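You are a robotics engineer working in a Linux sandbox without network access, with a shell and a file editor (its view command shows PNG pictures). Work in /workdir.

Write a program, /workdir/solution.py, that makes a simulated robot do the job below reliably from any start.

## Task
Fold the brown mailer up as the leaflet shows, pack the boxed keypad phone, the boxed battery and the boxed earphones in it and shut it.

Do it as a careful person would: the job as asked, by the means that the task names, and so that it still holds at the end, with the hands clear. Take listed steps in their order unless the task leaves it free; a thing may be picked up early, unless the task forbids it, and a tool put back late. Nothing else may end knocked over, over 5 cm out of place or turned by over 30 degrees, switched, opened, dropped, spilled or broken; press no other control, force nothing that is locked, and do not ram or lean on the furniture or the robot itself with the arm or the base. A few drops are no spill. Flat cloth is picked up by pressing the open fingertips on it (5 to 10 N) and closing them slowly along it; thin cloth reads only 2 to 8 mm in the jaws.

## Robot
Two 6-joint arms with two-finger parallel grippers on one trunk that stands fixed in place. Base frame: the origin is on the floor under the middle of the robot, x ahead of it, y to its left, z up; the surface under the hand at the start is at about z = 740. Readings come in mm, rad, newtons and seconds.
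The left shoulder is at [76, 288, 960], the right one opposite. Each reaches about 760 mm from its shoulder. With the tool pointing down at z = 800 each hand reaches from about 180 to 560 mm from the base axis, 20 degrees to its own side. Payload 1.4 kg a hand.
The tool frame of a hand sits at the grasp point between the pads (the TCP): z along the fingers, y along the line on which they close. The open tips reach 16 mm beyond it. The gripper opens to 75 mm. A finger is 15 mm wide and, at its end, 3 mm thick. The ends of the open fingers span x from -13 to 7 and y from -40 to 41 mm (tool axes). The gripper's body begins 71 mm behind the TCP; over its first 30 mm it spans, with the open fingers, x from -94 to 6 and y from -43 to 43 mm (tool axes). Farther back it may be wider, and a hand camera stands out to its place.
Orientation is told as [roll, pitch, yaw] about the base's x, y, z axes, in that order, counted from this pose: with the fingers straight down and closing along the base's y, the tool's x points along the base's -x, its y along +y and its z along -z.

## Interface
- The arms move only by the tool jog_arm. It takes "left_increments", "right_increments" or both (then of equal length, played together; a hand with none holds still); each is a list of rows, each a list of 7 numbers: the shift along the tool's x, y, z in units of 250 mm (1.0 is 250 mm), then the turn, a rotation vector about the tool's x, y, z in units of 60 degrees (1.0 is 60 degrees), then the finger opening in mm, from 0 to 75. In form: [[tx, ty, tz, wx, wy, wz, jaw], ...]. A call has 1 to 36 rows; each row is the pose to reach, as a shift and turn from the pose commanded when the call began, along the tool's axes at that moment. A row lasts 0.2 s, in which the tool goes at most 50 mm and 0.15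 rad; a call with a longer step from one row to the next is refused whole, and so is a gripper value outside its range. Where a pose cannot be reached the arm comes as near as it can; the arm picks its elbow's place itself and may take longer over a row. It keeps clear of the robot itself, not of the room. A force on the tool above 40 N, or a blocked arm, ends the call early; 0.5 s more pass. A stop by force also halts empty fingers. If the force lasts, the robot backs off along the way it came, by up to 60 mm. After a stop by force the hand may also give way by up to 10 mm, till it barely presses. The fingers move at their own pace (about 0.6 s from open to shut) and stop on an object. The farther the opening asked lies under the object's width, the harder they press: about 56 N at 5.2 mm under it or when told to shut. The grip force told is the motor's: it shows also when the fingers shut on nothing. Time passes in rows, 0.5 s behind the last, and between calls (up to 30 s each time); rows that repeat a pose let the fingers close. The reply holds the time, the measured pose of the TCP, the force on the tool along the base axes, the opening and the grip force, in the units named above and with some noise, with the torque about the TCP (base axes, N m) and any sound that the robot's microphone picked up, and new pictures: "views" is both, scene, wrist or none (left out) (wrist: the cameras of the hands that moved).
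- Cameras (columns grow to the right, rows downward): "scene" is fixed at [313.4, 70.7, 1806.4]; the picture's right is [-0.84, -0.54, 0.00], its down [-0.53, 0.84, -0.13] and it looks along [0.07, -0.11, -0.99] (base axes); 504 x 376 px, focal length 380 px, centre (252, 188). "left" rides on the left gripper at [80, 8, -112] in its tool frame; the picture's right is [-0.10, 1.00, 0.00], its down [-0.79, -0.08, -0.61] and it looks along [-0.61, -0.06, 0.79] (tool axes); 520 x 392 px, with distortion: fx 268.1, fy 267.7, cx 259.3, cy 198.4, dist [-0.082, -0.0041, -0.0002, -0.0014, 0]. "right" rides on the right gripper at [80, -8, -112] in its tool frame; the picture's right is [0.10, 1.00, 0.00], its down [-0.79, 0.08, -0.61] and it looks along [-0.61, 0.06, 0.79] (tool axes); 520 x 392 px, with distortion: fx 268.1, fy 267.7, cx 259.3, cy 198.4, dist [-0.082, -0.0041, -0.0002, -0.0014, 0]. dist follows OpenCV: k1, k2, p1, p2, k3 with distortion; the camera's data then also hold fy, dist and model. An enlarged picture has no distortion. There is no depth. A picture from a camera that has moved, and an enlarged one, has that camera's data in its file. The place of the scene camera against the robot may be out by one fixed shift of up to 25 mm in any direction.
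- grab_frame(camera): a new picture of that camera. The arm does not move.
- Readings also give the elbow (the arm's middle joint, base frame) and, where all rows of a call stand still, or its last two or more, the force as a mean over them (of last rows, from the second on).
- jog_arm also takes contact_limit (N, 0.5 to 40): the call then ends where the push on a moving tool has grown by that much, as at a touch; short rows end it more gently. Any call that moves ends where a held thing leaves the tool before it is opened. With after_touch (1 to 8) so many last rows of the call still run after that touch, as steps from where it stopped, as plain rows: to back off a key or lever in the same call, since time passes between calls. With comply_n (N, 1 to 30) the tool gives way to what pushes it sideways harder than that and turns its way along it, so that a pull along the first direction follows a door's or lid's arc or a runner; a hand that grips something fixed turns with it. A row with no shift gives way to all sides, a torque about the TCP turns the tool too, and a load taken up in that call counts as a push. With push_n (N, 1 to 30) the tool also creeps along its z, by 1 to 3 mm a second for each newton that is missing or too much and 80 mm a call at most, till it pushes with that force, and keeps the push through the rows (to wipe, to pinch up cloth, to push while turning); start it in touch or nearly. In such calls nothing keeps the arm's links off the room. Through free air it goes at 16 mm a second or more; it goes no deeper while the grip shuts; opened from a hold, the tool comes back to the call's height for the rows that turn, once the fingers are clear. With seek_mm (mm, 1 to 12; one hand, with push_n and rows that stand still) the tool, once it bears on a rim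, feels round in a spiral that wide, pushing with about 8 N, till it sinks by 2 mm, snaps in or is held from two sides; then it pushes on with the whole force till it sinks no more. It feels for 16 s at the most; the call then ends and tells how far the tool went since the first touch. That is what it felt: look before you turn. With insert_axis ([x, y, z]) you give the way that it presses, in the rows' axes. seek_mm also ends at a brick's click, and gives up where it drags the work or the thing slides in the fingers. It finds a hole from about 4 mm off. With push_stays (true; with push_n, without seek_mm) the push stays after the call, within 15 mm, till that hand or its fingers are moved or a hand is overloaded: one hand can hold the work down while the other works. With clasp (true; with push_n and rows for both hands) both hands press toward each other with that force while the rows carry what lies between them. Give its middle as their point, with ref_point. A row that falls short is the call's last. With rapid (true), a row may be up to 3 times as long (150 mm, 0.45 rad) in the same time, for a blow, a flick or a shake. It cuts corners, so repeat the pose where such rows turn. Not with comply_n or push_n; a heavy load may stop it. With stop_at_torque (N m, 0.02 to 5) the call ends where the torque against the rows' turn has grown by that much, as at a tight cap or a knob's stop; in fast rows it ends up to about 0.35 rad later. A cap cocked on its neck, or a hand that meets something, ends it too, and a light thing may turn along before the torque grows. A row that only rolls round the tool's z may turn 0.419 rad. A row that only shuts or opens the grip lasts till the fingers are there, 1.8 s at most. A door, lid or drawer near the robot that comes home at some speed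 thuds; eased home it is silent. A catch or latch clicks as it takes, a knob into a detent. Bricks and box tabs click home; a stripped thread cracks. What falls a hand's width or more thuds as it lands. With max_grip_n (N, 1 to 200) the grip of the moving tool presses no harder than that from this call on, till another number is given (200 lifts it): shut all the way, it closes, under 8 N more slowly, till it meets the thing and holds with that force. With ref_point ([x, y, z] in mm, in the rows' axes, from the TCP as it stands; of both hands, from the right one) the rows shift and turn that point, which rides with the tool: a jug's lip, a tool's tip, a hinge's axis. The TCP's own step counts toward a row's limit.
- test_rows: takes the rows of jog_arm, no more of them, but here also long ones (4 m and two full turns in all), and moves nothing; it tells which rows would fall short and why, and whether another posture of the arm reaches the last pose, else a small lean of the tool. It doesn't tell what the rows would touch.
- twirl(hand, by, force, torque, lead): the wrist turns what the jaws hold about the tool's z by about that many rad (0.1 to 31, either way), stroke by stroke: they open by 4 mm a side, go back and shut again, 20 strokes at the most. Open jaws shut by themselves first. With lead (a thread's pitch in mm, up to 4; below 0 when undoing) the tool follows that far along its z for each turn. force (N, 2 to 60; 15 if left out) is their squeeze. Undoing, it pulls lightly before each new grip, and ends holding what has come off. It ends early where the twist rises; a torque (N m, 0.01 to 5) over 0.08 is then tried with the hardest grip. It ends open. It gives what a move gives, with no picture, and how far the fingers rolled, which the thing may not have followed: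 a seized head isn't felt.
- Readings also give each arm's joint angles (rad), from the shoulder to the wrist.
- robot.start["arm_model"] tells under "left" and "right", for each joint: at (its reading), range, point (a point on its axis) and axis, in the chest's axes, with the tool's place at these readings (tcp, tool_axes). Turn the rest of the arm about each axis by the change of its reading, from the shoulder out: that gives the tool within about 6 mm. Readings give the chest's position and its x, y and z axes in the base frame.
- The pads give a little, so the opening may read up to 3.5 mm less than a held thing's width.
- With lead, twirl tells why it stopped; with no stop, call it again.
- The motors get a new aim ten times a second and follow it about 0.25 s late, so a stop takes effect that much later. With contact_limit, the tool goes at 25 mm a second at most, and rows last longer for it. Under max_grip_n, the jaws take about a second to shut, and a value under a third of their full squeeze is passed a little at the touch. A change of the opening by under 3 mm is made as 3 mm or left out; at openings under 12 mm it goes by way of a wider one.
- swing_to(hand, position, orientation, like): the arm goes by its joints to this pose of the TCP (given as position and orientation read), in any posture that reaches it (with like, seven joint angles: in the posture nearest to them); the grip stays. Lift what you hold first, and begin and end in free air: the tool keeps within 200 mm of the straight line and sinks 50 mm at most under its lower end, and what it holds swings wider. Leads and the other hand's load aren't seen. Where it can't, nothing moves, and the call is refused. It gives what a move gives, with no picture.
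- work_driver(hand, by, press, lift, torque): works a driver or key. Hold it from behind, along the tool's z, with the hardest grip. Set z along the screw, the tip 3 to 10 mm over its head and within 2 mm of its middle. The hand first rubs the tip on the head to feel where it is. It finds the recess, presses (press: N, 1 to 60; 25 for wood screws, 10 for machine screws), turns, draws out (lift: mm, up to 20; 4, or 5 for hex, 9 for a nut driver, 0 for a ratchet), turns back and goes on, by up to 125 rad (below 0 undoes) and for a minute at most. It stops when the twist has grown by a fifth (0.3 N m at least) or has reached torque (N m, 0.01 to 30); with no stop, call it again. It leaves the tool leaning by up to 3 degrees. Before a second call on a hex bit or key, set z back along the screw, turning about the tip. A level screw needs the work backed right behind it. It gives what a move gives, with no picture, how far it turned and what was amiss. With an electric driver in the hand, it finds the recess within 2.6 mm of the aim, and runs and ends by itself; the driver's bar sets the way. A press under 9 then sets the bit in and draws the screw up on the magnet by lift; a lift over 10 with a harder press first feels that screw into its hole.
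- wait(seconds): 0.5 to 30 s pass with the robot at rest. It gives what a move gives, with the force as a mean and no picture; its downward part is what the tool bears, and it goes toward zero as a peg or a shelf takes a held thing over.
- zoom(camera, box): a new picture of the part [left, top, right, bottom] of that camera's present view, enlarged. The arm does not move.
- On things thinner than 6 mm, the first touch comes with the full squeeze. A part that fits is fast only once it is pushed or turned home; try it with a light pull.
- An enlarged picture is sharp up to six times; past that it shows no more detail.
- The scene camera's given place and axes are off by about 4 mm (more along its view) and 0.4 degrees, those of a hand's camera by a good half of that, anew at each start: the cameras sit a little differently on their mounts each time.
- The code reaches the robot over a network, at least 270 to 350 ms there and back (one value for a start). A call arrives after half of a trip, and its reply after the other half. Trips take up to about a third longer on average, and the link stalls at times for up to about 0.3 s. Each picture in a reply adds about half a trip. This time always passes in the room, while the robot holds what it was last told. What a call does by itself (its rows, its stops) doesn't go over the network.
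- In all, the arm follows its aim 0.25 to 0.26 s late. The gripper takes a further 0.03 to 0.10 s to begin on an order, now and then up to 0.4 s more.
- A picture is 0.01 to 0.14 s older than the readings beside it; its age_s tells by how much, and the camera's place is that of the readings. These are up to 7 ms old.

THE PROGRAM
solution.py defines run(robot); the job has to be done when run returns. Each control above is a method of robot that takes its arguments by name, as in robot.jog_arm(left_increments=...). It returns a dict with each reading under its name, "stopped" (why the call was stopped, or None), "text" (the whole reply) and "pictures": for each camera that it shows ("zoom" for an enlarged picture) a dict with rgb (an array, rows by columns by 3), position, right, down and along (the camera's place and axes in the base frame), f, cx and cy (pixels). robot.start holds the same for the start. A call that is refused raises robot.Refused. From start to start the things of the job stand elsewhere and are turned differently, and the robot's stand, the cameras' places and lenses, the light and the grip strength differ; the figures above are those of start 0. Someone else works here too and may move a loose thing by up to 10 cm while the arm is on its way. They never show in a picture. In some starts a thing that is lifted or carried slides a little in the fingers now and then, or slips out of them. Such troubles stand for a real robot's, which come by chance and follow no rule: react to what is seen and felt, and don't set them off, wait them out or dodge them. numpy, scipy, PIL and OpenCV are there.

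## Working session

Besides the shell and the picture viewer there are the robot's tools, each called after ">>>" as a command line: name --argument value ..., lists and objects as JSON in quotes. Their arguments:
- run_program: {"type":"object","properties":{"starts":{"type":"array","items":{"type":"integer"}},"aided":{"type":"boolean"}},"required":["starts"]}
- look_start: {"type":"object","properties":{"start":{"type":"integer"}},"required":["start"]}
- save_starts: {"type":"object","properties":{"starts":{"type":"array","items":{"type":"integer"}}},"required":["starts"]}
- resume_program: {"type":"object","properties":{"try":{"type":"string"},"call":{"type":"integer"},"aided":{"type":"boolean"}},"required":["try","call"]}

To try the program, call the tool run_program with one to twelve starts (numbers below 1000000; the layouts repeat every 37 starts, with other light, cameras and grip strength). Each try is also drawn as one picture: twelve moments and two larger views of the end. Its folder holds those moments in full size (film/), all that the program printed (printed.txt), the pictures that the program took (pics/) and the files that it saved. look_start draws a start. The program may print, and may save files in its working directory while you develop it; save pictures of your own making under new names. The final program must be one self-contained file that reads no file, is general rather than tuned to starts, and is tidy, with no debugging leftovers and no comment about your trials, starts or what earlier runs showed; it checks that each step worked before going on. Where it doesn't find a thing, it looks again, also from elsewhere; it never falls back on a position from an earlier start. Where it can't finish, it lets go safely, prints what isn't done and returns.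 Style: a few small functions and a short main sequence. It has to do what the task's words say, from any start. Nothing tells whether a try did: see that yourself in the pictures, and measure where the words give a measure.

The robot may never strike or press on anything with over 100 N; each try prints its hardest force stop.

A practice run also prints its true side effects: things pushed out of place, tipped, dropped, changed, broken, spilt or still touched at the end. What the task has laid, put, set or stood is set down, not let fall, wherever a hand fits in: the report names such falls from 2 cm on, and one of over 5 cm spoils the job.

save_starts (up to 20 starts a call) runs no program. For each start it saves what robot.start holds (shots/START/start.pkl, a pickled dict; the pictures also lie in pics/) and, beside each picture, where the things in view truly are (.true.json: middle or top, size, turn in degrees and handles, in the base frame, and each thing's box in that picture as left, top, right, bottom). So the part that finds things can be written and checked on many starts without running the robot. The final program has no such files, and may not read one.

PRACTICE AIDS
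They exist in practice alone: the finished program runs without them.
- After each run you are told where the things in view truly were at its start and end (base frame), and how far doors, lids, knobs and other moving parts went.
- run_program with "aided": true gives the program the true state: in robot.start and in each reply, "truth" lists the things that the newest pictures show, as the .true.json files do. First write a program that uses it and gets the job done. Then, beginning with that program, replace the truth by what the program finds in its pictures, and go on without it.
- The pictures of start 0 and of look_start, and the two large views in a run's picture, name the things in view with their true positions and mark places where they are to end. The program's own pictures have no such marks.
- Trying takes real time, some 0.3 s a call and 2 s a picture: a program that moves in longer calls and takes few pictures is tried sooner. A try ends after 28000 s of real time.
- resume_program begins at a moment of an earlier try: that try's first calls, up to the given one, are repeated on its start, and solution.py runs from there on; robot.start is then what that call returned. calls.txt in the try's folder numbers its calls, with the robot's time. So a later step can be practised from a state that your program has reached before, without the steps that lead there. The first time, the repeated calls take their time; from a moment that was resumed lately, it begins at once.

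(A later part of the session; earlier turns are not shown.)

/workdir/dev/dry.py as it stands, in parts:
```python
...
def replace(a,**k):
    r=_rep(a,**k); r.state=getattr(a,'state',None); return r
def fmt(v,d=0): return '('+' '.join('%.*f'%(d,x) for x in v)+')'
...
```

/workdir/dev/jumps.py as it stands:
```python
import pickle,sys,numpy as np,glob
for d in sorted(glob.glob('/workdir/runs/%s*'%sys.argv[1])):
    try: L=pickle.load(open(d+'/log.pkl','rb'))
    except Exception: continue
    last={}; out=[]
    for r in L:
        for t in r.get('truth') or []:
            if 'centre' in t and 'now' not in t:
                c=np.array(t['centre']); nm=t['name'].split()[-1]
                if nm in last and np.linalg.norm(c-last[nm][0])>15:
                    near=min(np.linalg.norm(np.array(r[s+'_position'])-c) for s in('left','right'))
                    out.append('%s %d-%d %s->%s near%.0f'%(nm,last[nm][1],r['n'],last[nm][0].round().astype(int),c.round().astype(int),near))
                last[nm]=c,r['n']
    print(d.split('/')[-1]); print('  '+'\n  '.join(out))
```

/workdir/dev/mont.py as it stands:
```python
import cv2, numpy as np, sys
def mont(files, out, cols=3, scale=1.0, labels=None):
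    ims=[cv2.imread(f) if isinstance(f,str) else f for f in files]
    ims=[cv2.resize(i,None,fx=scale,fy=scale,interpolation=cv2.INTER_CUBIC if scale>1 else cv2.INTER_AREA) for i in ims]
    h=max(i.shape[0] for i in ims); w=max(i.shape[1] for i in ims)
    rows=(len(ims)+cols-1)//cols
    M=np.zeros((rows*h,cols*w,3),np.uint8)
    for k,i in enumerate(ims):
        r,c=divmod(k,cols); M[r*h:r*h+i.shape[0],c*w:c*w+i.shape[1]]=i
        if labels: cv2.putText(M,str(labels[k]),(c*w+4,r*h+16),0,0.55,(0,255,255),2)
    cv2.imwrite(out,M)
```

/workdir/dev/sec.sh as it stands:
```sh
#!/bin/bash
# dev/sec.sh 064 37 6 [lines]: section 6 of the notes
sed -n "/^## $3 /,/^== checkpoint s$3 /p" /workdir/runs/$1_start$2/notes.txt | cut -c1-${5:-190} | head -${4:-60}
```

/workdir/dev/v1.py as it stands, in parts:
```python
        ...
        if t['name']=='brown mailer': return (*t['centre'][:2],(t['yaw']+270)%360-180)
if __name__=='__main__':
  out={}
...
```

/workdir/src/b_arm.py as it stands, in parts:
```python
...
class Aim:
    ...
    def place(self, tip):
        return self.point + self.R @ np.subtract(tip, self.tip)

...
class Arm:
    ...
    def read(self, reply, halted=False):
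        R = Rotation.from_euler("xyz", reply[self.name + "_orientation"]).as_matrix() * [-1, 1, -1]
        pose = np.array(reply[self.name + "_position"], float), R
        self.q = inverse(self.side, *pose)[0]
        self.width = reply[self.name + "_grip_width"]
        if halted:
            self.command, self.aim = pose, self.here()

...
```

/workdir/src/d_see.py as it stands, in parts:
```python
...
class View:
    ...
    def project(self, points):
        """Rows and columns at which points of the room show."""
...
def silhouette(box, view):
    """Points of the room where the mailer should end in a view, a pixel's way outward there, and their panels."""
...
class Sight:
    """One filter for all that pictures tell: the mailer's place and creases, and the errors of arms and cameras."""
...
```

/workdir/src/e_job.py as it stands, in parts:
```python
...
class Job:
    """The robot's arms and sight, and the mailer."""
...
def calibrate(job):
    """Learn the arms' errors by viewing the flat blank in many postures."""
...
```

```bash
cd /workdir && cat dev/tr.py; cat dev/side.py | head -40; cat dev/foot.py; cat dry; sed -n 1,60p dev/dry.py
```

```text
# python dev/tr.py RUN from to side panels... : tip in the TRUE box frame (uses the last checkpoint's arm errors)
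import sys,glob,pickle,os
sys.path.insert(0,'/workdir/dev')
from dry import *
run=glob.glob('/workdir/runs/%s*'%sys.argv[1].replace(':','_start'))[0]; L=pickle.load(open(run+'/log.pkl','rb'))
a,b=map(int,sys.argv[2:4]); sides=[{'l':1,'r':-1}[c] for c in sys.argv[4]]
cks=sorted((pickle.load(open(f,'rb')) for f in glob.glob(run+'/ck_*.pkl')),key=lambda d:abs(d['n']-a)); ck=cks[0]
TN={'front wall':'front','back wall':'back','lid':'lid','tuck flap':'tuck','front ear':'front ear','back ear':'back ear','outer wall':'outer','wall top':'rim','inner wall':'inner','lid wing':'wing'}
def angles(r):
    out={}
    for t in r.get('truth') or []:
        if 'now' in t:
            w=t['name'].split()[2:]; s={'left':1,'right':-1}.get(w[0],0); out[short((TN[' '.join(w[abs(s):])],s))]=t['now']
    return out
box=Mailer(0,0,0); vars(box).update(ck['box'])
for r in L:
    if a<=r['n']<=b and 'left_position' in r:
        s=''
        for side in sides:
            arm=Arm(side,r); arm.error=ck['arms'][side]['error']; arm.read(r,True)
            s+=' %s%s w%.0f'%(NAME[side][0],fmt(box.local(side,arm.tip())),arm.width)
        A=angles(r); M=[t for t in r.get('truth') or [] if t['name']=='brown mailer']
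        print(r['n'],'%.0fs'%r['time'],s,' '.join('%s=%s'%(k,A.get(k)) for k in sys.argv[5:]),'M%s %d'%(fmt(M[0]['centre'][:2]),(M[0]['yaw']+270)%360-180) if M else '',r.get('heard') or '')
import pickle,sys,numpy as np,glob,re
exec(open('/workdir/dev/harness.py').read().split("G={'seen'")[0].replace('np.set_print','TABLE=740;np.set_print'))
for d in sorted(glob.glob('/workdir/runs/%s_*'%sys.argv[1])):
    L={r['n']:r for r in pickle.load(open(d+'/log.pkl','rb'))}; cur={}; st={}
    for n in sorted(L): cur.update(true_angles(L[n])); st[n]=dict(cur)
    out=[];cnt=0
    for l in open(d+'/notes.txt'):
        m=re.match(r'(\d+) (under|again|88 25|90 90|90 130|90 160|14|shut|slid|7|up|on|push) ([lr])\(([^)]*)\) F\(([^)]*)\)( w\d+)?',l)
        if 'heard' in l and out: out.append('C'*l.count('click'))
        if not m: continue
        n=int(m[1]); s=1 if m[3]=='l' else -1; a=st[n]
        if m[2] in('under','again'):
            if out and out[0][0]!='a': print(d[-2:],' '.join(out))
            out=['%s%s'%(m[2][0],m[3])]
        elif not out: continue
        elif m[2]=='88 25': out.append('b%.0f f%.0f'%(a['back',0],a['front',0]))
        elif m[2] in('up',): out.append('| up o%.0f r%.0f'%(a['outer',s],a['rim',s]))
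        elif m[2] in('on','push'): out.append('%s r%.0f'%(m[2],a['rim',s]))
        else: out.append('| %s b%.0f r%.0f i%.0f'%(m[2][-3:].strip(),a['back',0],a['rim',s],a['inner',s])+(m[6] or '' if m[2] in('shut','slid') else '')+(' z'+m[4].split()[2] if m[2]=='slid' else ''))
    if out and out[0][0]!='a': print(d[-2:],' '.join(out))
import pickle,sys,numpy as np,glob,re
exec(open('/workdir/dev/harness.py').read().split("G={'seen'")[0].replace('np.set_print','TABLE=740;np.set_print'))
for d in sorted(sum((glob.glob('/workdir/runs/%s*'%a) for a in sys.argv[1:]),[])):
    try: L={r['n']:r for r in pickle.load(open(d+'/log.pkl','rb'))}
    except Exception: continue
    cur={}; st={}
    for n in sorted(L): cur.update(true_angles(L[n])); st[n]=dict(cur)
    for s in (1,-1):
        out=[];last=None
        for n in st:
            a=st[n]
            if ('inner',s) not in a or ('rim',s) not in a or ('outer',s) not in a: continue
            o,r,i=np.radians([a['outer',s],a['rim',s],a['inner',s]])
            y=98.2+63.1*np.cos(o)+6.8*np.cos(o+r)+62.9*np.cos(o+r+i); z=1.5+63.1*np.sin(o)+6.8*np.sin(o+r)+62.9*np.sin(o+r+i)
            if z<8 and 80<y<100:
                t='%.1f,%.1f'%(y,z)
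                if not last or abs(y-last[0])+abs(z-last[1])>.15: out.append('%d:%s'%(n,t)); last=y,z
        if out: print(d[-11:],s,' '.join(out[:9]))
#!/usr/bin/env python
import sys; sys.path.insert(0,'/workdir/dev')
from dry import *
checkpoint=lambda n:None
true_angles=lambda r:{}
import builtins,dry as _d; _d.checkpoint=checkpoint
exec(compile(open('/workdir/dev/%s.py'%sys.argv[1]).read(),'x','exec'))
o=dict(a.split('=') for a in sys.argv[2:])
box=Mailer(*eval(o.get('at','440,18,-3.9')))
box.angle.update(globals().get('ASSUME',{}))
arms=DryArms(box)
PEAK={}; CAMS=[]
def EXPECT(s,f,r):
    if s.box.angle[f]>75: return s.box.angle[f]
    pk=max([a[2][f] for a in s.arms.all]); return max(np.interp(pk,[0,8,14,37,64,125,160,172],[0,0,3,14,26,66,86,92]),0) if pk>s.box.angle[f] else s.box.angle[f]
class DrySight:
    def __getattr__(s,k): return lambda *a,**k:300
class DryJob(Job):
    def __init__(s): s.arms=arms; s.box=box; s.sight=DrySight(); s.scene=None
    def look(s,ways): s.move(ways); return 500
    def move(s,ways,step=40,**k): s.arms.move(ways,step)
    def follow(s,ways,*a,**k): s.arms.move(ways,9); return True
    def measure(s,ways,folds): s.move(ways); s.box.angle.update({f:EXPECT(s,f,r) for f,r in folds.items()}); s.arms.state=dict(s.box.angle); CAMS.extend(camview(s.box,k,w[-1]) for k,w in ways.items() if 'cam' in o)
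    def overview(s,*a): return None
    def views(s,ways): s.move(ways); CAMS.extend(camview(s.box,k,w[-1]) for k,w in list(ways.items())[:1] if 'cam' in o); return [None]
job=DryJob()
def fake_goods(job,k):
    import pickle,json
    job.table=Table([View(pickle.load(open(f'/workdir/shots/{k}/start.pkl','rb'))['pictures']['scene'])]); job.goods=goods()
    T={t['name'].split()[-1]:t for t in json.load(open(f'/workdir/shots/{k}/pics/000_scene.true.json'))['things']}
    for g in job.goods: g.place=np.r_[T[g.name]['centre'][:2],TABLE]; g.heading=T[g.name]['yaw']; g.misfit=0
    def seen(job,g,v,h=0):
        job.arms[1].width=job.arms[-1].width=g.size[1]-2
        if h: g.place=job.box.place.copy()
        return True
    _d.seen_in=seen
    return T
if 'PRE' in globals(): PRE(job)
globals()[o.get('f','main')](job)
for k,rec,_ in arms.out:
    if rec: print(k,*[t for v,t in rec.values()])
print('rows',arms.rowcount,'aims',len(arms.all))
if 'show' in o: arms.show(eval(o['show']+','),**({'views':eval(o['views'])} if 'views' in o else {}),scale=float(o.get('scale',.8)))
if 'cam' in o: mont(CAMS,'/workdir/dev/a.png',4)
import sys,glob,inspect,copy
sys.path.insert(0,'/workdir/dev')
for _f in sorted(glob.glob('/workdir/src/*.py')): exec(compile(open(_f).read(),_f,'exec'))
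exec(open('/workdir/dev/clear.py').read())
from mont import mont
np.set_printoptions(precision=2,suppress=True,linewidth=200)
_aim=Mailer.aim
def _aim2(s,*a,**k):
    r=_aim(s,*a,**k); r.state=dict(s.angle) if getattr(s,'copy',0) else None; return r
_fo=Mailer.folded
def _fo2(s,a):
    r=_fo(s,a); r.copy=1; return r
Mailer.folded=_fo2
Mailer.aim=_aim2
_rep=replace
def replace(a,**k):
    r=_rep(a,**k); r.state=getattr(a,'state',None); return r
def fmt(v,d=0): return '('+' '.join('%.*f'%(d,x) for x in v)+')'
class DryArm:
    def __init__(s,side): s.side=side; s.aim=Aim(np.array([300,250.*side,960]),np.diag([-1.,1,-1]),75); s.width=3; s.name=NAME[side]
    def tip(s): return s.aim.point
    def force(s): return np.array(s.aim.force,float)
class DryArms:
    def __init__(s,box,quiet=False): s.arm={k:DryArm(k) for k in NAME}; s.box=box; s.state=dict(box.angle); s.quiet=quiet; s.shots=[]; s.reply={'stopped':None,'text':''}; s.all=[]; s.rowcount=0; s.out=[]
    def __getitem__(s,k): return s.arm[k]
    def move(s,ways,step=40,views='none',**o):
        line=[f for f in inspect.stack(0)[1:5] if f.function not in('move','look','follow')][0]; b=copy.copy(s.box); W={};M={k:(9,0) for k in ways};D={k:0 for k in ways};G=(999,)
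        for n in range(max(map(len,ways.values()))):
            legs={k:(s[k].aim,w[min(n,len(w)-1)]) for k,w in ways.items()}
            new=[getattr(w[n],'state',None) for w in ways.values() if n<len(w)]; new=[x for x in new if x]; st=dict(new[0]) if new else s.state
            if new: st={k:max((x[k] for x in new),key=lambda v:abs(v-s.box.angle[k])) for k in st}
            parts=max(gap((a.place(e.tip),a.R),(e.point,e.R),12,.15) for a,e in legs.values())
            s.rowcount+=max(gap((a.place(e.tip),a.R),(e.point,e.R),step,.125) for a,e in legs.values())
            for t in np.arange(1,parts+1)/parts:
                b.angle={k:s.state[k]+t*(st[k]-s.state[k]) for k in st}
                A={k:legs[k][0].toward(legs[k][1],t) if k in legs else s[k].aim for k in NAME}; Q={k:q_cmd(k,A[k]) for k in NAME}; QT={k:q_true(k,A[k])[0] for k in NAME}
                G=min(G,armgap(QT[1],QT[-1],A[1].jaw,A[-1].jaw)+(n,))
                for k in NAME:
                    if k in ways:
                        q=Q[k][0]; j=np.r_[q-LOW,HIGH-q]; M[k]=min(M[k],(Q[k][1],'%d:q%d'%(n,j.argmin()%6+1) if j.min()<=Q[k][1]+1e-6 else '%d:far'%n),key=lambda x:x[0]); D[k]=max(D[k],Q[k][2])
                        tr=trunk(k,q,A[k].jaw)
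                        if tr<15: M[k]=min(M[k],(tr/100,'%d:trunk'%n),key=lambda x:x[0])
                    for key,d in clearance(b,k,A[k]).items():
                        if d<{'tip':-1.6,'fing':1.5}.get(key[0],7) and d<W.get((k,)+key,(99,))[0]: W[(k,)+key]=(d,n)
            s.state=st
            for k in ways: s[k].aim=legs[k][1]
            s.all.append((b.place,b.heading,dict(st),{k:s[k].aim for k in NAME}))
        key='%s:%d'%(line.function,line.lineno)
        if not s.out or s.out[-1][0]!=key: s.out.append([key,{},0])
        rec=s.out[-1][1]; c=s.out[-1][2]; s.out[-1][2]+=len(max(ways.values(),key=len))
        def put(k,v,t):
            if v<rec.get(k,(1e9,))[0]: rec[k]=(v,t)
        for k in ways:
            if M[k][0]<.2: put((k,'m'),M[k][0],'%s m%.2f[%s+%d]'%(NAME[k][0],*M[k],c))
            if D[k]>.16: put((k,'d'),-D[k],'%s dq%.2f'%(NAME[k][0],D[k]))
        if G[0]<28: put('g',G[0],'gap%d[%d,%d]@%d'%(*G[:3],G[3]+c))
        for k,v in W.items():
            if k[0] in ways and (v[0]<-4.5 or k[1] not in('tip','fing')): put((k[0],k[1].replace('tip','fing'),k[2]),v[0],'%s.%s-%s=%.0f@%d'%(NAME[k[0]][0],k[1],k[2],v[0],v[1]+c))
        return True
    def show(s,idx,out='/workdir/dev/a.png',views=((200,25),(270,5),(180,5)),**k):
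```

```bash
cd /workdir && python dev/tr.py 064:71 518 532 l tuc lid bac; python dev/tr.py 064:71 538 551 l tuc lid; python dev/tr.py 064:68 463 477 l tuc lid; grep -h -A6 "## 11" runs/06[0-3]*/notes.txt | cut -c1-150 | head -40
```

```text
518 1059s  l(87 4 211) w0 tuc=-0.5 lid=2.4 bac=89.7 M(430 -17) 1 
519 1060s  l(70 3 208) w0 tuc=4.1 lid=2.6 bac=89.7 M(430 -17) 1 
520 1061s  l(70 2 216) w0 tuc=1.5 lid=2.6 bac=89.7 M(430 -17) 1 
521 1063s  l(60 3 219) w0 tuc=6.7 lid=3.1 bac=89.7 M(430 -17) 1 
522 1064s  l(53 3 218) w0 tuc=10.8 lid=3.6 bac=89.9 M(429 -18) 1 
523 1065s  l(49 3 217) w0 tuc=11.9 lid=3.7 bac=90.2 M(429 -18) 2 
524 1066s  l(46 3 217) w0 tuc=14.1 lid=4.0 bac=90.3 M(428 -18) 2 
525 1068s  l(43 4 216) w0 tuc=14.3 lid=4.1 bac=90.5 M(428 -18) 2 
526 1069s  l(42 3 216) w0 tuc=14.0 lid=4.1 bac=90.7 M(427 -18) 2 
527 1070s  l(41 4 216) w0 tuc=14.0 lid=4.1 bac=90.8 M(427 -18) 3 
528 1071s  l(37 3 214) w0 tuc=19.6 lid=4.2 bac=90.9 M(427 -18) 3 
529 1072s  l(28 3 209) w0 tuc=35.4 lid=4.2 bac=90.9 M(427 -18) 3 
530 1073s  l(8 -2 200) w0 tuc=64.6 lid=4.0 bac=90.9 M(427 -18) 3 
531 1074s  l(5 -1 195) w0 tuc=72.4 lid=3.7 bac=90.9 M(427 -18) 3 
532 1078s  l(21 83 229) w0 tuc=58.2 lid=2.4 bac=90.4 M(430 -16) 1 
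538 1100s  l(39 3 216) w0 tuc=57.9 lid=0.7 M(433 -17) 1 
539 1101s  l(28 4 200) w0 tuc=65.4 lid=0.7 M(433 -17) 1 
540 1102s  l(28 4 202) w0 tuc=63.5 lid=0.8 M(433 -17) 1 
541 1103s  l(28 4 204) w0 tuc=59.9 lid=0.8 M(433 -17) 1 
542 1104s  l(19 4 197) w0 tuc=74.1 lid=0.8 M(433 -17) 1 
543 1106s  l(18 3 190) w0 tuc=83.5 lid=0.9 M(433 -17) 1 
544 1107s  l(17 3 185) w0 tuc=90.6 lid=0.9 M(433 -17) 1 
545 1108s  l(18 3 177) w0 tuc=100.7 lid=0.9 M(433 -17) 1 
546 1109s  l(20 2 171) w0 tuc=110.8 lid=0.9 M(433 -17) 1 
547 1110s  l(22 2 165) w0 tuc=119.3 lid=0.9 M(433 -17) 1 
548 1111s  l(26 2 160) w0 tuc=128.6 lid=0.9 M(434 -17) 1 
549 1112s  l(31 2 155) w0 tuc=137.4 lid=0.9 M(434 -16) 1 
550 1113s  l(31 1 155) w0 tuc=138.3 lid=0.9 M(434 -16) 0 
551 1116s  l(19 83 232) w0 tuc=75.5 lid=0.9 M(434 -16) 0 
463 944s  l(84 4 213) w0 tuc=-0.0 lid=-0.2 M(442 -8) 0 
464 946s  l(72 5 211) w0 tuc=6.6 lid=0.2 M(442 -8) 0 
465 947s  l(72 5 215) w0 tuc=5.1 lid=0.3 M(442 -8) 0 
466 948s  l(58 6 218) w0 tuc=10.5 lid=1.2 M(440 -9) 1 
467 949s  l(52 6 217) w0 tuc=13.9 lid=1.6 M(439 -9) 2 
468 950s  l(49 6 217) w0 tuc=14.2 lid=1.7 M(438 -9) 2 
469 952s  l(46 6 216) w0 tuc=17.7 lid=1.8 M(438 -10) 2 
470 953s  l(44 6 215) w0 tuc=18.1 lid=1.8 M(438 -10) 2 
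471 954s  l(43 5 216) w0 tuc=18.1 lid=1.8 M(438 -10) 2 
472 955s  l(41 6 215) w0 tuc=19.3 lid=1.8 M(438 -10) 2 
473 956s  l(36 3 210) w0 tuc=29.0 lid=1.8 M(437 -10) 3 
474 957s  l(29 2 205) w0 tuc=44.2 lid=1.8 M(437 -10) 3 
475 958s  l(16 -1 202) w0 tuc=61.4 lid=1.7 M(437 -10) 3 
476 959s  l(6 0 193) w0 tuc=77.7 lid=1.2 M(437 -10) 3 
477 963s  l(27 84 230) w0 tuc=59.0 lid=-0.1 M(441 -8) 1 
```

```bash
cd /workdir && dev/sec.sh 064 39 0 12; dev/sec.sh 064 39 1 60 160;  dev/sec.sh 064 39 2 40 170
```

```text
## 0 finding the mailer
8 seen [263, 164, 192, 236, 220, 162] M(453 75) h-141 t0 
   real 59
== checkpoint s0 8 t=25
## 1 laying it out
19 found 382 (455.7 61.0) -109.0 M(446 63) h-108 t0 
23 found 383 (443.4 32.9) -73.0 M(435 35) h-73 t0 feR=1.1
27 found 376 (479.7 40.0) -56.7 M(470 43) h-56 t0 
32 found 384 (399.9 -39.6) -21.2 M(392 -37) h-21 t0 
  STOP 33 stopped in row 10 (left hand): the force on the tool passed its limit at 40 N (the readings are from
33 TROUBLE an arm met something unforeseen @lay_out:1450 place_blank:798 stroke:770 drag:759 move:649 l(-104 91 21) F(0.0 0.0 0.0) r(35 211 16) F(0.0 -0.0 0.0) 
43 found 384 (400.0 -39.6) -21.2  
55 found 384 (397.7 -39.9) -16.8 M(389 -38) h-16 t0 
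  STOP 56 stopped in row 10 (left hand): the force on the tool passed its limit at 40 N (the readings are from
56 TROUBLE an arm met something unforeseen @lay_out:1450 place_blank:798 stroke:770 drag:759 move:649 l(-104 89 21) F(0.0 0.0 0.0) r(36 211 18) F(0.0 -0.0 0.0) 
66 found 384 (398.3 -40.1) -16.8  
78 found 384 (400.5 -37.6) -13.5 M(392 -35) h-13 t0 
82 found 386 (406.6 -31.3) -9.7 M(397 -29) h-9 t0 
86 found 385 (408.2 -28.5) -6.9 M(399 -25) h-6 t0 
90 found 385 (408.1 -24.8) -5.3 M(399 -22) h-5 t0 
94 found 385 (408.3 -22.8) -4.2 M(399 -20) h-4 t0 
98 found 385 (408.0 -22.5) -3.7 M(399 -19) h-3 t0 
  STOP 99 stopped in row 10 (left hand): the force on the tool passed its limit at 40 N (the readings are from
99 TROUBLE an arm met something unforeseen @lay_out:1450 place_blank:798 stroke:770 drag:759 move:649 l(-105 91 20) F(0.0 0.0 0.0) r(34 211 21) F(0.0 -0.0 0.0) 
109 found 385 (407.9 -22.6) -3.6  
121 found 384 (407.3 -22.3) -3.4 M(398 -19) h-3 t0 
125 found 385 (407.0 -21.9) -3.2 M(398 -18) h-3 t0 
  STOP 126 stopped in row 10 (left hand): the force on the tool passed its limit at 40 N (the readings are from
126 TROUBLE an arm met something unforeseen @lay_out:1450 place_blank:798 stroke:770 drag:759 move:649 l(-105 90 19) F(0.0 0.0 0.0) r(36 211 19) F(0.0 -0.0 0.0)
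136 found 385 (407.2 -21.9) -3.2  
148 found 384 (406.3 -21.8) -3.0 M(397 -18) h-3 t0 
152 found 385 (406.2 -20.7) -2.9 M(396 -17) h-2 t0 
   real 715
== checkpoint s1 152 t=0
## 2 raising the back wall
153  see 445 (401.9 -20.9) -2.0 /(396 -17) -2 bac=0.1/None
160  see 38 (412.3 -30.2) 0.7 /(396 -17) -3 beL=12.5/0.0
160 TROUBLE the mailer is not where it was @raise_wall:1006 loosen_ear:906 measure:686 l(57 197 67) F(0.1 0.2 1.3) w75 r(11 39 3) F(0.6 -2.8 -17.0) M(396 -17) h-3 t0 
170  see 374 (407.8 -20.6) -2.9 /(396 -17) -3 
170 found 374 (407.8 -20.6) -2.9  
171  see 394 (401.4 -17.2) -2.0 /(396 -17) -3 bac=0.2/None
175 3 l(111 75 33) F(-0.0 0.3 0.8) w75  
194 pried l(84 90 46) F(0.3 0.2 1.2) w75  
196  see 124 (406.9 -26.6) -1.2 /(396 -17) -3 bac=2.6/0.0 beL=4.7/0.0
203  see 111 (410.5 -26.8) -0.7 /(397 -17) -3 beL=1.6/0.1
210  see 145 (410.0 -24.7) -1.0 /(397 -17) -3 beL=4.8/0.0
217  see 159 (408.9 -24.9) -1.2 /(397 -17) -3 beL=4.0/0.0
224  see 163 (408.7 -24.2) -1.3 /(397 -17) -3 beL=3.3/0.0
225 TROUBLE an ear does not come off the table @raise_wall:1006 loosen_ear:908 l(58 190 66) F(-0.1 0.4 0.9) w75 r(30 50 34) F(-0.3 0.1 0.6) M(397 -17) h-3 t0 
235 found 385 (412.1 -21.6) -3.4  
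236  see 472 (403.5 -20.5) -2.6 /(397 -17) -3 bac=0.1/None
243  see 181 (406.6 -23.1) -1.6 /(397 -17) -3 beL=2.9/1.0
250  see 181 (407.3 -22.3) -1.6 /(397 -17) -3 beL=6.7/5.2
257  see 191 (407.4 -21.8) -1.7 /(398 -17) -3 beL=9.7/9.1
261 3 l(107 89 13) F(1.0 -3.1 3.5) w75 M(398 -17) h-4 t0 beL=29.2 bac=3.2
280 pried l(83 91 45) F(-0.3 -0.6 1.2) w74 M(397 -16) h-3 t0 beL=87.3 bac=0.5
282  see 196 (407.1 -20.3) -1.3 /(397 -16) -3 bac=0.7/0.0 beL=60.0/50.9
286 3 l(105 86 13) F(1.1 -2.5 3.0) w75  beL=63.1 bac=3.4
305 pried l(83 90 45) F(0.0 -0.2 1.0) w74 M(398 -16) h-3 t0 beL=85.1 bac=0.2
307  see 197 (408.0 -20.5) -1.7 /(398 -16) -3 bac=0.8/0.0 beL=60.0/50.9
311 3 l(107 86 14) F(0.3 -1.9 3.1) w75  beL=68 bac=2.8
327 pried l(85 89 48) F(0.4 -0.4 1.6) w74 M(399 -16) h-3 t0 beL=84.5 bac=0.2
329  see 197 (409.2 -20.0) -2.1 /(399 -16) -3 bac=0.7/0.0 beL=60.0/50.9
333 3 l(106 86 14) F(0.7 -2.1 3.5) w75 M(399 -16) h-4 t0 beL=66 bac=3.8
350 pried l(85 89 44) F(-0.8 0.4 2.1) w75 M(400 -16) h-4 t0 beL=82.9 bac=0.3
352  see 198 (410.0 -20.0) -2.5 /(400 -16) -4 bac=0.6/0.0 beL=60.0/50.9
356 3 l(106 86 12) F(0.4 -1.8 3.3) w75  beL=65 bac=2.8
371 pried l(84 89 47) F(-0.3 0.3 1.6) w75  beL=85.4 bac=0.3
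373  see 196 (410.8 -20.1) -2.9 /(400 -16) -4 bac=0.6/0.0 beL=60.0/50.9
375  see 509 (405.4 -18.1) -3.6 /(400 -16) -4 bac=-0.1/None
378  see 504 (404.8 -12.8) -0.4 /(400 -10) -1 bac=-0.2/None
382 3 l(105 85 13) F(0.8 -1.7 3.8) w75 M(400 -10) h-1 t0 beL=70.2 bac=2.2
398 pried l(83 88 46) F(-1.1 1.0 1.0) w75  beL=83.2 bac=0.1
400  see 206 (410.0 -14.5) 0.0 /(400 -10) -1 bac=0.5/0.0 beL=54.0/50.9
```

View /workdir/runs/064_start39/film.png

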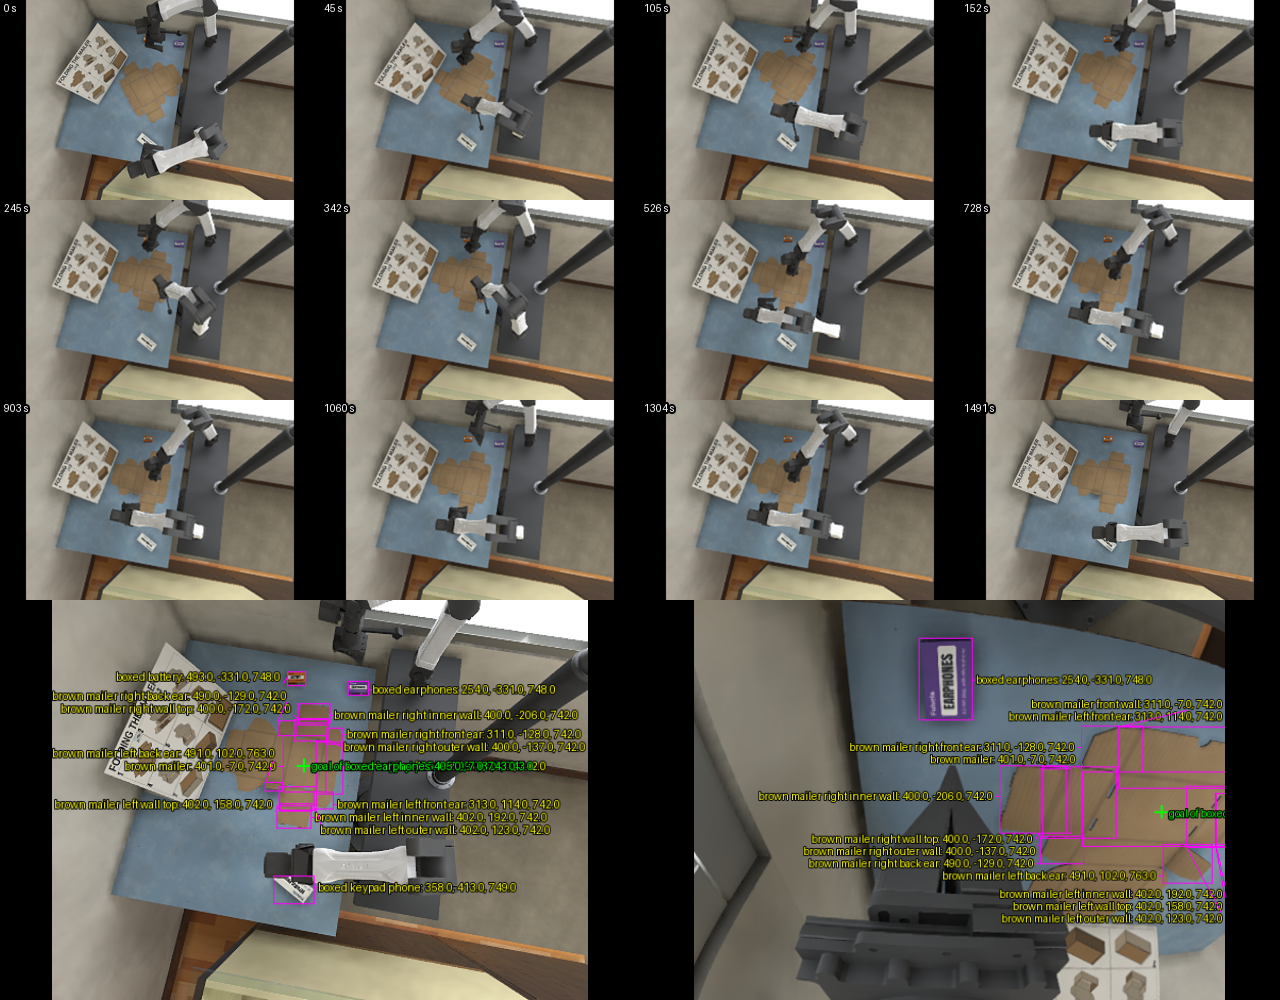

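```bash
cd /workdir && cat > /tmp/a.py <<'E'
import pickle,sys,numpy as np
sys.path.insert(0,'/workdir/dev')
from dry import *
L={r['n']:r for r in pickle.load(open('runs/064_start39/log.pkl','rb'))}
for n in (33,56): print(L[n]['text'][:1100]); print()
import glob
for d in sorted(glob.glob('runs/064_*')):
    for c in ('s0','s3'):
      try: ck=pickle.load(open(d+'/ck_%s.pkl'%c,'rb'))
      except: continue
      print(d[-2:],c,*[fmt(np.degrees(ck['arms'][s]['error'][:6]),1)+fmt(ck['arms'][s]['error'][6:9]) for s in (1,-1)], fmt(ck['sight'][0][-12:-9]))
E
python /tmp/a.py; grep -h "seen \[" runs/064*/notes.txt
```

```text
time: 98.4
left_position: [333.9, 109.5, 759.5]
left_orientation: [-0.014, -0.239, -1.073]
left_force: [0.5, -0.5, 0.7]
left_wrist_torque: [0.05, 0.0, 0.02]
left_grip_width: 0.0
left_grip_force: 0.1
left_joint angles: [0.606, 0.52, 0.0, 2.117, 0.297, 1.452, -0.456]
left_elbow: [183.9, 214.0, 1189.0]
right_position: [347.9, -249.4, 773.3]
right_orientation: [-0.033, -0.339, 1.054]
right_force: [-0.6, -1.0, -0.2]
right_wrist_torque: [0.04, -0.01, 0.04]
right_grip_width: 0.0
right_grip_force: 45.7
right_joint angles: [0.148, 0.312, 0.0, 2.379, 0.211, 1.326, -0.871]
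right_elbow: [159.8, -284.8, 1211.0]
left joints allow a turn about the tool's z of: [1.571, -2.618]
right joints allow a turn about the tool's z of: [3.142, -1.047]
chest position: [-0.2, 0.1, 960.1]
chest axes: [[1.0, 0.0, 0.0], [0.0, 1.0, 0.0], [0.0, 0.0, 1.0]]
stops so far: 1, the hardest at 40 N
stopped in row 10 (left hand): the force on the tool passed its limit at 40 N (the readings are from after the stop); the commanded pose is now the measured one

time: 143.4
left_position: [322.4, 103.4, 759.9]
left_orientation: [-0.011, -0.237, -1.077]
left_force: [1.4, 0.1, 1.1]
left_wrist_torque: [0.03, 0.08, -0.04]
left_grip_width: 0.0
left_grip_force: 0.0
left_joint angles: [0.644, 0.503, 0.0, 2.145, 0.284, 1.463, -0.424]
left_elbow: [178.2, 212.0, 1190.9]
right_position: [362.4, -252.9, 775.6]
right_orientation: [-0.031, -0.338, 1.054]
right_force: [1.7, 0.1, -1.0]
right_wrist_torque: [-0.05, -0.02, 0.03]
right_grip_width: 0.0
right_grip_force: 42.8
right_joint angles: [0.129, 0.346, 0.0, 2.314, 0.246, 1.321, -0.89]
right_elbow: [169.0, -285.9, 1207.9]
left joints allow a turn about the tool's z of: [1.571, -2.618]
right joints allow a turn about the tool's z of: [3.142, -1.047]
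chest position: [-0.2, 0.1, 960.1]
chest axes: [[1.0, 0.0, 0.0], [0.0, 1.0, 0.0], [0.0, 0.0, 1.0]]
stops so far: 2, the hardest at 40 N
stopped in row 10 (left hand): the force on the tool passed its limit at 40 N (the readings are from after the stop); the commanded pose is now the measured one

37 s0 (-0.1 -0.2 0.4 -3.2 -0.4 -0.0)(-9 -2 2) (0.4 -0.3 0.5 1.2 2.3 2.5)(8 1 -1) (4 1 -15)
37 s3 (-0.2 -0.1 0.4 -3.2 -0.5 -0.0)(-6 -3 3) (0.6 -0.4 0.6 1.2 2.3 2.5)(13 0 -1) (10 -2 -13)
38 s0 (-0.4 0.1 0.2 2.1 -0.7 0.8)(2 -1 -1) (1.0 -0.1 0.2 0.7 2.3 2.4)(-2 -1 -1) (1 4 -11)
38 s3 (-0.4 0.1 0.1 2.1 -0.7 0.9)(-0 -1 -1) (1.1 -0.2 0.3 0.6 2.3 2.4)(-3 -1 -1) (-3 3 -11)
39 s0 (0.1 -2.5 -1.0 -1.5 0.6 2.2)(-19 -10 -2) (-0.5 -0.3 0.6 1.3 0.8 -0.2)(14 5 -1) (14 7 -8)
42 s0 (0.1 -0.2 0.2 0.5 1.8 1.5)(5 -0 -1) (0.3 -0.1 0.3 -3.7 1.0 3.7)(-9 2 3) (11 -2 -17)
42 s3 (0.1 -0.0 0.1 0.4 1.7 1.5)(5 -1 0) (0.2 -0.2 0.5 -3.8 1.0 3.6)(-9 1 3) (11 -4 -17)
45 s0 (0.4 -0.0 -0.1 -3.5 0.4 1.3)(-6 -2 1) (-0.7 -0.3 0.4 -0.5 -1.1 -1.1)(6 -0 -0) (-0 6 -14)
46 s0 (-0.5 -0.4 0.4 1.7 -0.6 -3.9)(8 -1 -3) (0.5 0.1 -0.3 -2.6 0.4 -3.8)(-9 3 1) (5 -5 -19)
46 s3 (-0.5 -0.4 0.5 1.7 -0.6 -3.9)(12 -0 -2) (0.5 -0.0 -0.1 -2.7 0.4 -3.8)(-6 3 1) (12 -5 -18)
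49 s0 (-0.4 -0.3 0.1 0.2 0.3 -1.3)(-3 1 -2) (0.4 0.0 -0.2 1.1 0.1 0.8)(3 2 -1) (-1 -4 -2)
49 s3 (-0.4 -0.2 0.0 0.1 0.3 -1.3)(-4 2 -1) (0.5 -0.1 -0.1 1.0 0.1 0.9)(3 3 -1) (-2 -2 -2)
54 s0 (0.1 0.1 0.1 1.8 1.8 2.0)(-1 0 1) (0.2 -0.4 0.9 0.3 -0.6 -1.4)(2 2 0) (-2 -7 -9)
54 s3 (0.2 -0.1 0.2 1.7 1.8 2.0)(-0 1 1) (0.2 -0.4 0.9 0.2 -0.6 -1.3)(2 2 1) (-2 -6 -9)
56 s0 (0.3 -0.4 0.6 -0.5 2.2 -1.3)(7 -2 0) (-0.1 -0.2 0.9 -5.9 -1.3 -3.1)(-10 4 5) (11 -2 -11)
57 s0 (-0.0 0.2 0.2 2.0 0.1 2.7)(8 -1 0) (-0.4 -0.3 0.5 -2.0 -1.8 -2.2)(-4 -2 -0) (-5 6 -16)
57 s3 (0.0 0.2 0.3 1.9 0.1 2.7)(9 -1 1) (-0.4 -0.4 0.7 -2.0 -1.9 -2.2)(-3 -2 0) (-4 6 -16)
68 s0 (-0.4 0.2 0.3 3.2 -0.6 2.4)(1 2 -1) (-0.2 -0.4 0.7 3.1 -1.0 -0.6)(4 -0 -2) (-10 -2 -12)
68 s3 (-0.4 0.2 0.4 3.1 -0.6 2.4)(0 4 -0) (-0.2 -0.5 0.8 3.1 -1.0 -0.6)(4 2 -2) (-11 1 -11)
71 s0 (0.8 -0.1 0.6 -0.4 2.3 -3.5)(0 -4 2) (-0.6 0.0 0.5 1.2 -0.1 3.2)(4 1 0) (-8 6 -14)
71 s3 (0.8 -0.1 0.7 -0.6 2.2 -3.5)(-1 -5 3) (-0.6 -0.1 0.6 1.1 -0.2 3.1)(4 1 0) (-8 8 -13)
8 seen [529, 347, 311, 534, 472, 395] M(556 -79) h148 t0 
8 seen [497, 325, 334, 418, 343, 326] M(418 195) h-78 t0 
8 seen [263, 164, 192, 236, 220, 162] M(453 75) h-141 t0 
8 seen [491, 329, 331, 452, 288, 291] M(316 28) h23 t0 
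8 seen [462, 398, 329, 539, 395, 418] M(425 -10) h25 t0 
8 seen [405, 248, 308, 350, 273, 253] M(388 102) h-146 t0 
8 seen [566, 325, 287, 479, 365, 337] M(401 78) h2 t0 
8 seen [555, 307, 302, 455, 350, 366] M(415 -141) h16 t0 
8 seen [371, 422, 321, 547, 364, 462] M(501 51) h-63 t0 
8 seen [569, 331, 247, 499, 493, 372] M(477 -56) h99 t0 
8 seen [541, 402, 351, 554, 456, 435] M(467 -4) h-36 t0 
8 seen [390, 219, 304, 357, 264, 197] M(245 31) h-16 t0 
```

>>> save_starts --starts '[37,38,39,42,45,46,49,54,56,57,68,71]'

```text
shots/37: start.pkl, pics/000_scene.true.json, pics/000_right.true.json, pics/000_left.true.json
shots/38: start.pkl, pics/000_scene.true.json, pics/000_right.true.json, pics/000_left.true.json
shots/39: start.pkl, pics/000_scene.true.json, pics/000_right.true.json, pics/000_left.true.json
shots/42: start.pkl, pics/000_scene.true.json, pics/000_right.true.json, pics/000_left.true.json
shots/45: start.pkl, pics/000_scene.true.json, pics/000_right.true.json, pics/000_left.true.json
shots/46: start.pkl, pics/000_scene.true.json, pics/000_right.true.json, pics/000_left.true.json
shots/49: start.pkl, pics/000_scene.true.json, pics/000_right.true.json, pics/000_left.true.json
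shots/54: start.pkl, pics/000_scene.true.json, pics/000_right.true.json, pics/000_left.true.json
shots/56: start.pkl, pics/000_scene.true.json, pics/000_right.true.json, pics/000_left.true.json
shots/57: start.pkl, pics/000_scene.true.json, pics/000_right.true.json, pics/000_left.true.json
shots/68: start.pkl, pics/000_scene.true.json, pics/000_right.true.json, pics/000_left.true.json
shots/71: start.pkl, pics/000_scene.true.json, pics/000_right.true.json, pics/000_left.true.json
```

```bash
cd /workdir && cat dev/q3.py; cat dev/mont.py; ls shots | tr '\n' ' '
```

```text
# score curves of the ear survey
import pickle,sys,numpy as np,cv2,glob
exec(''.join(open(f).read() for f in sorted(glob.glob('/workdir/src/*.py'))))
np.set_printoptions(linewidth=220,precision=0,suppress=True)
for run,n,ck,folds in (('063_start12',249,'s5',[('back ear',1),('front ear',1)]),('063_start12',322,'s6',[('back ear',-1),('front ear',-1)]),('063_start0',307,'s6',[('back ear',-1),('front ear',-1)]),('063_start0',362,'s6',[('outer',1)]),('063_start12',376,'s7',[('outer',1)])):
    r=[r for r in pickle.load(open('/workdir/runs/%s/pics.pkl'%run,'rb')) if r['n']==n][0]
    d=pickle.load(open('/workdir/runs/%s/ck_%s.pkl'%(run,ck),'rb'))
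    class Rb: start=r
    arms=Arms(Rb); box=Mailer(0,0,0); vars(box).update(d['box']); S=Sight(arms,box); S.state,S.doubt=d['sight']
    if folds[0][0]=='outer': box.angle.update({('outer',1):90,('rim',1):80,('inner',1):99,('back',0):87})
    V=[View(r['pictures'][NAME[s]],arms[s]) for s in NAME]
    for v in V: S.adopt(S.gather(),v)
    for f in folds:
        A=np.arange(-20,111,10); sc=np.array([sum(agreement(box.folded({f:a}),v) for v in V) for a in A]); print(run,n,f,sc-sc.max())
import cv2, numpy as np, sys
def mont(files, out, cols=3, scale=1.0, labels=None):
    ims=[cv2.imread(f) if isinstance(f,str) else f for f in files]
    ims=[cv2.resize(i,None,fx=scale,fy=scale,interpolation=cv2.INTER_CUBIC if scale>1 else cv2.INTER_AREA) for i in ims]
    h=max(i.shape[0] for i in ims); w=max(i.shape[1] for i in ims)
    rows=(len(ims)+cols-1)//cols
    M=np.zeros((rows*h,cols*w,3),np.uint8)
    for k,i in enumerate(ims):
        r,c=divmod(k,cols); M[r*h:r*h+i.shape[0],c*w:c*w+i.shape[1]]=i
        if labels: cv2.putText(M,str(labels[k]),(c*w+4,r*h+16),0,0.55,(0,255,255),2)
    cv2.imwrite(out,M)
0 1 10 100 1000 11 12 13 14 15 16 17 18 19 2 20 21 22 23 24 25 26 27 28 29 3 30 31 32 33 34 35 36 37 38 39 4 42 45 46 49 5 54 54321 56 57 6 63 68 7 71 777777 8 9 
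```

```bash
cd /workdir && cat > dev/cal.py <<'E'
# offline replay of the calibration: python dev/cal.py RUN:START ...
import pickle,sys,numpy as np,cv2,glob,os,time
sys.path.insert(0,'/workdir/dev'); from mont import mont
exec(''.join(open(f).read() for f in sorted(glob.glob('/workdir/src/*.py'))))
np.set_printoptions(linewidth=220,precision=1,suppress=True)
def fmt(v,d=0): return '('+' '.join('%.*f'%(d,x) for x in v)+')'
def note(*a): print(*a)
class Replay:
    def __init__(s,run):
        s.dir='/workdir/runs/%s'%run.replace(':','_start'); s.start=pickle.load(open('/workdir/shots/%s/start.pkl'%run.split(':')[1],'rb')); s.files=sorted(glob.glob(s.dir+'/p0*.pkl')); s.n=0
    def nxt(s,**k):
        r=pickle.load(open(s.files[s.n],'rb')); s.n+=1; return r
    jog_arm=zoom=nxt
def draw(box,view,label=''):
    im=np.ascontiguousarray(view.lens['rgb'][...,::-1]).copy(); pts,ways,_=silhouette(box,view)
    for r,c in zip(*view.project(pts)):
        if abs(r)<3000 and abs(c)<3000: cv2.circle(im,(int(round(c)),int(round(r))),1,(0,255,0),-1)
    cv2.putText(im,label,(4,16),0,.55,(0,255,255),2); return im
if __name__=='__main__':
  for run in sys.argv[1:]:
    ims=[]; _fit=Sight.fit
    def fit(s,v,*a,**k):
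        n=_fit(s,v,*a,**k)
        if v.arm: ims.append((v.arm.side,draw(s.box,v,'%s %d'%(v.arm.name,n))))
        return n
    Sight.fit=fit
    t=time.time(); job=Job(Replay(run))
    try: calibrate(job)
    except Failed as e: print('FAILED',e)
    Sight.fit=_fit
    print(run,*[fmt(np.degrees(job.arms[s].error[:6]),1)+fmt(job.arms[s].error[6:9]) for s in (1,-1)],fmt(job.box.place[:2]),'%.0fs'%(time.time()-t))
    mont([i for s,i in ims if s==int(os.environ.get('SIDE',1))][-8:],'/workdir/dev/a.png',4,.75)
E
python dev/cal.py 064:39
```

```text
seen [263, 163, 192, 236, 220, 162]
064:39 (0.1 -2.5 -1.0 -1.5 0.6 2.2)(-19 -10 -2) (-0.5 -0.3 0.6 1.3 0.8 -0.2)(14 5 -1) (463 74) 2s
```

View /workdir/dev/a.png

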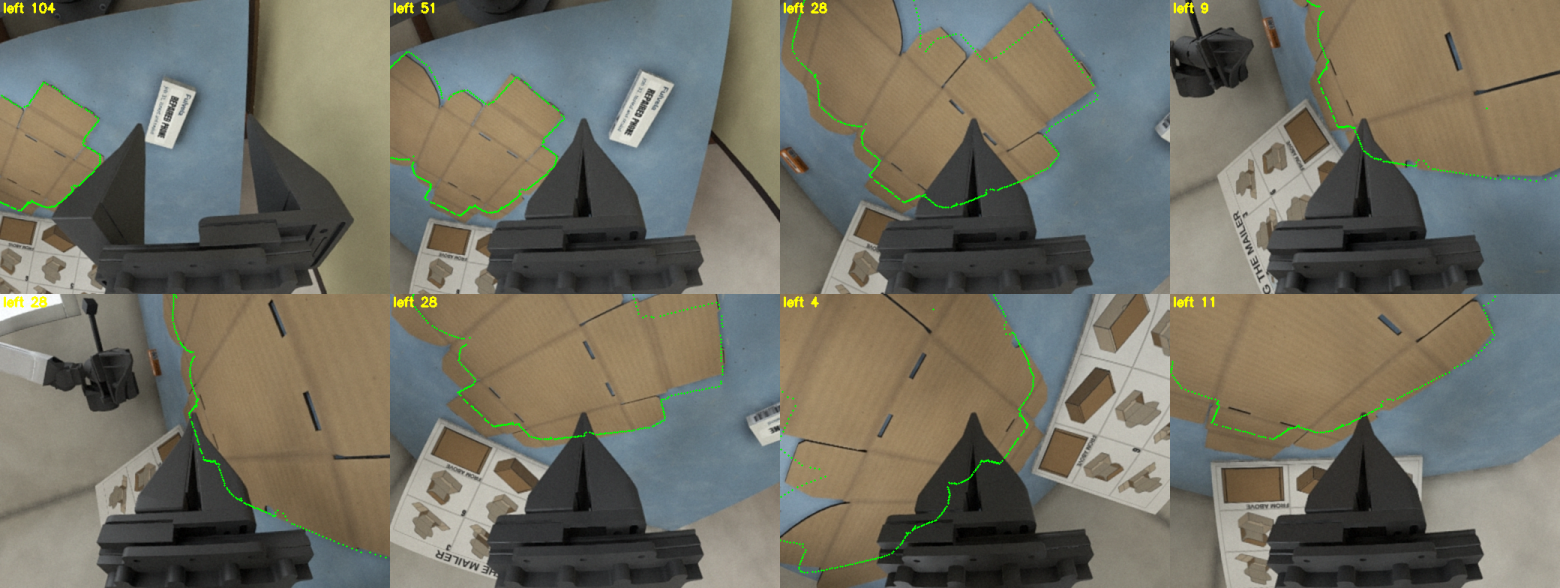

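```bash
cd /workdir && python dev/jumps.py 064 | awk '/^064/{print; next} !/mailer/ {n=$NF; sub("near","",n); if (n+0>30) print}' | tr '\n' ' '; echo; python dev/jumps.py 064 | grep -B0 -E "^064|mailer [0-9]{1,2}-" | awk '/^064/{printf "\n%s ",$1; next} {printf "%s ",$2}'; grep -il "someone\|moved by\|slip" runs/064*/*.txt | head; sed -n 1,12p runs/064_start71/calls.txt | cut -c1-200; cat runs/064_start71/printed.txt | head
```

```text
064_start37 064_start38 064_start39 064_start42   earphones 32-33 [ 270 -254  748]->[ 323 -265  748] near33 064_start45   phone 16-17 [662 327 749]->[571 318 749] near81   battery 20-21 [ 402 -280  748]->[ 386 -315  748] near44   battery 21-22 [ 386 -315  748]->[ 396 -335  748] near212 064_start46 064_start49 064_start54   battery 25-26 [ 231 -201  748]->[ 311 -247  748] near82 064_start56 064_start57 064_start68   phone 546-547 [451  -5 752]->[431  -4 752] near84   battery 546-547 [439  21 770]->[421  23 770] near109   earphones 546-547 [435 -45 770]->[415 -43 770] near96   phone 556-557 [403  -5 752]->[387  -6 752] near125   battery 556-557 [390  20 770]->[373  18 770] near148   battery 559-560 [367  17 770]->[352  14 770] near147   phone 576-577 [354 -14 752]->[291 -16 752] near109   battery 576-577 [341  10 770]->[273   8 763] near120   earphones 576-577 [350 -55 770]->[280 -56 767] near115   phone 577-578 [291 -16 752]->[221 -17 703] near168   battery 577-578 [273   8 763]->[215   7 720] near166   earphones 577-578 [280 -56 767]->[216 -57 721] near171 064_start71 

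064_start37  32-33 36-37 40-41 60-61 65-66  
064_start38  31-32 35-36 39-40  
064_start39 20-21 24-25 28-29 
064_start42  46-47  
064_start45  
064_start46  39-40 43-44  
064_start49  32-33 36-37  
064_start54  25-26  36-37 40-41  
064_start56  23-24 27-28  
064_start57  39-40 43-44  
064_start68 15-16 96-97  
064_start71  32-33 40-41 1 4.3 s jog_arm
2 5.0 s zoom
3 7.5 s jog_arm
4 10.3 s jog_arm
5 12.5 s jog_arm
6 15.9 s jog_arm
7 20.7 s jog_arm
8 24.9 s jog_arm
9 28.0 s jog_arm
10 28.6 s zoom
11 30.2 s jog_arm
12 30.9 s zoom
DONE
```

```bash
cd /workdir && for s in 54 42 45 56; do echo "--- $s"; dev/sec.sh 064 $s 1 16 150; done; python dev/jumps.py 064 | sed -n '/start45/,/start46/p' | head -12
```

```text
--- 54
## 1 laying it out
18 hover phone (323 308 740) 115 True  
19 grip l(44 450 11) F(-0.1 0.1 -0.1) w53  
22 down l(61 521 13) F(0.4 0.1 -3.2) w53  
29 hover battery (307 -242 740) 109 True M(429 -148) h19 t0 
30 grip r(-128 71 11) F(0.2 -0.0 -0.4) w43 M(431 -147) h19 t0 
33 down r(-73 277 12) F(0.4 0.4 -2.3) w43  
39 found 380 (419.8 -44.6) 6.7 M(423 -49) h6 t0 
43 found 381 (403.8 -20.0) 3.2 M(409 -24) h3 t0 
   real 233
== checkpoint s1 43 t=0
--- 42
## 1 laying it out
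16 hover phone (291 373 740) 124 True  
17 grip l(108 327 12) F(0.1 -0.1 -1.9) w53  
20 down l(136 322 13) F(0.7 -0.1 -4.1) w53  
24 hover battery (360 -298 740) 109 True  
25 grip r(-90 317 12) F(0.2 0.1 -1.4) w43  
28 down r(-114 365 12) F(0.6 0.2 -2.9) w43  
32 hover earphones (273 -250 740) 86 True  
33 grip r(-126 252 24) F(0.6 -1.5 -12.7)  
36 hover earphones (333 -261 740) 94 True  
39 hover earphones (333 -262 740) 94 True  
40 grip r(-102 274 11) F(-0.1 -0.1 0.1) w44  
43 down r(-20 404 11) F(0.2 0.2 -1.5) w44  
49 found 383 (375.6 1.4) 10.5 M(372 0) h10 t0 
53 found 374 (388.1 -3.8) 6.6 M(384 -6) h6 t0 
   real 278
--- 45
## 1 laying it out
20 hover battery (408 -282 740) 17 True  
21 grip r(-130 240 22) F(1.3 -0.4 -7.4)  
24 hover phone (582 313 740) 130 True  
25 grip l(272 233 12) F(-0.4 0.1 -0.1) w54  
28 down l(298 293 12) F(0.1 0.1 -1.2) w54  
32 hover battery (403 -337 740) 18 True  
37 found 349 (428.1 -7.2) 17.2 M(420 -3) h17 t0 
41 found 344 (419.7 -6.8) 11.2 M(412 -1) h11 t0 
45 found 317 (410.5 -8.7) 6.7 M(402 -4) h7 t0 
   real 253
== checkpoint s1 45 t=0
--- 56
## 1 laying it out
16 hover battery (558 -314 740) 125 True  
17 grip r(350 124 12) F(0.1 0.1 -0.1) w43  
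20 down r(368 134 12) F(0.3 -0.4 -1.6) w43  
26 found 304 (452.3 31.2) -31.9 M(445 26) h-32 t0 
30 found 277 (410.7 2.8) -6.1 M(402 -3) h-6 t0 
34 found 262 (404.0 -7.3) -0.7 M(395 -12) h-1 t0 
   real 206
== checkpoint s1 34 t=0
064_start45
  phone 16-17 [662 327 749]->[571 318 749] near81
  battery 20-21 [ 402 -280  748]->[ 386 -315  748] near44
  battery 21-22 [ 386 -315  748]->[ 396 -335  748] near212
  phone 25-26 [569 317 750]->[565 316 774] near11
  phone 26-27 [565 316 774]->[569 382 773] near9
  phone 27-28 [569 382 773]->[568 382 750] near8
  mailer 121-122 [396  -4 742]->[437  -4 741] near206
064_start46
```

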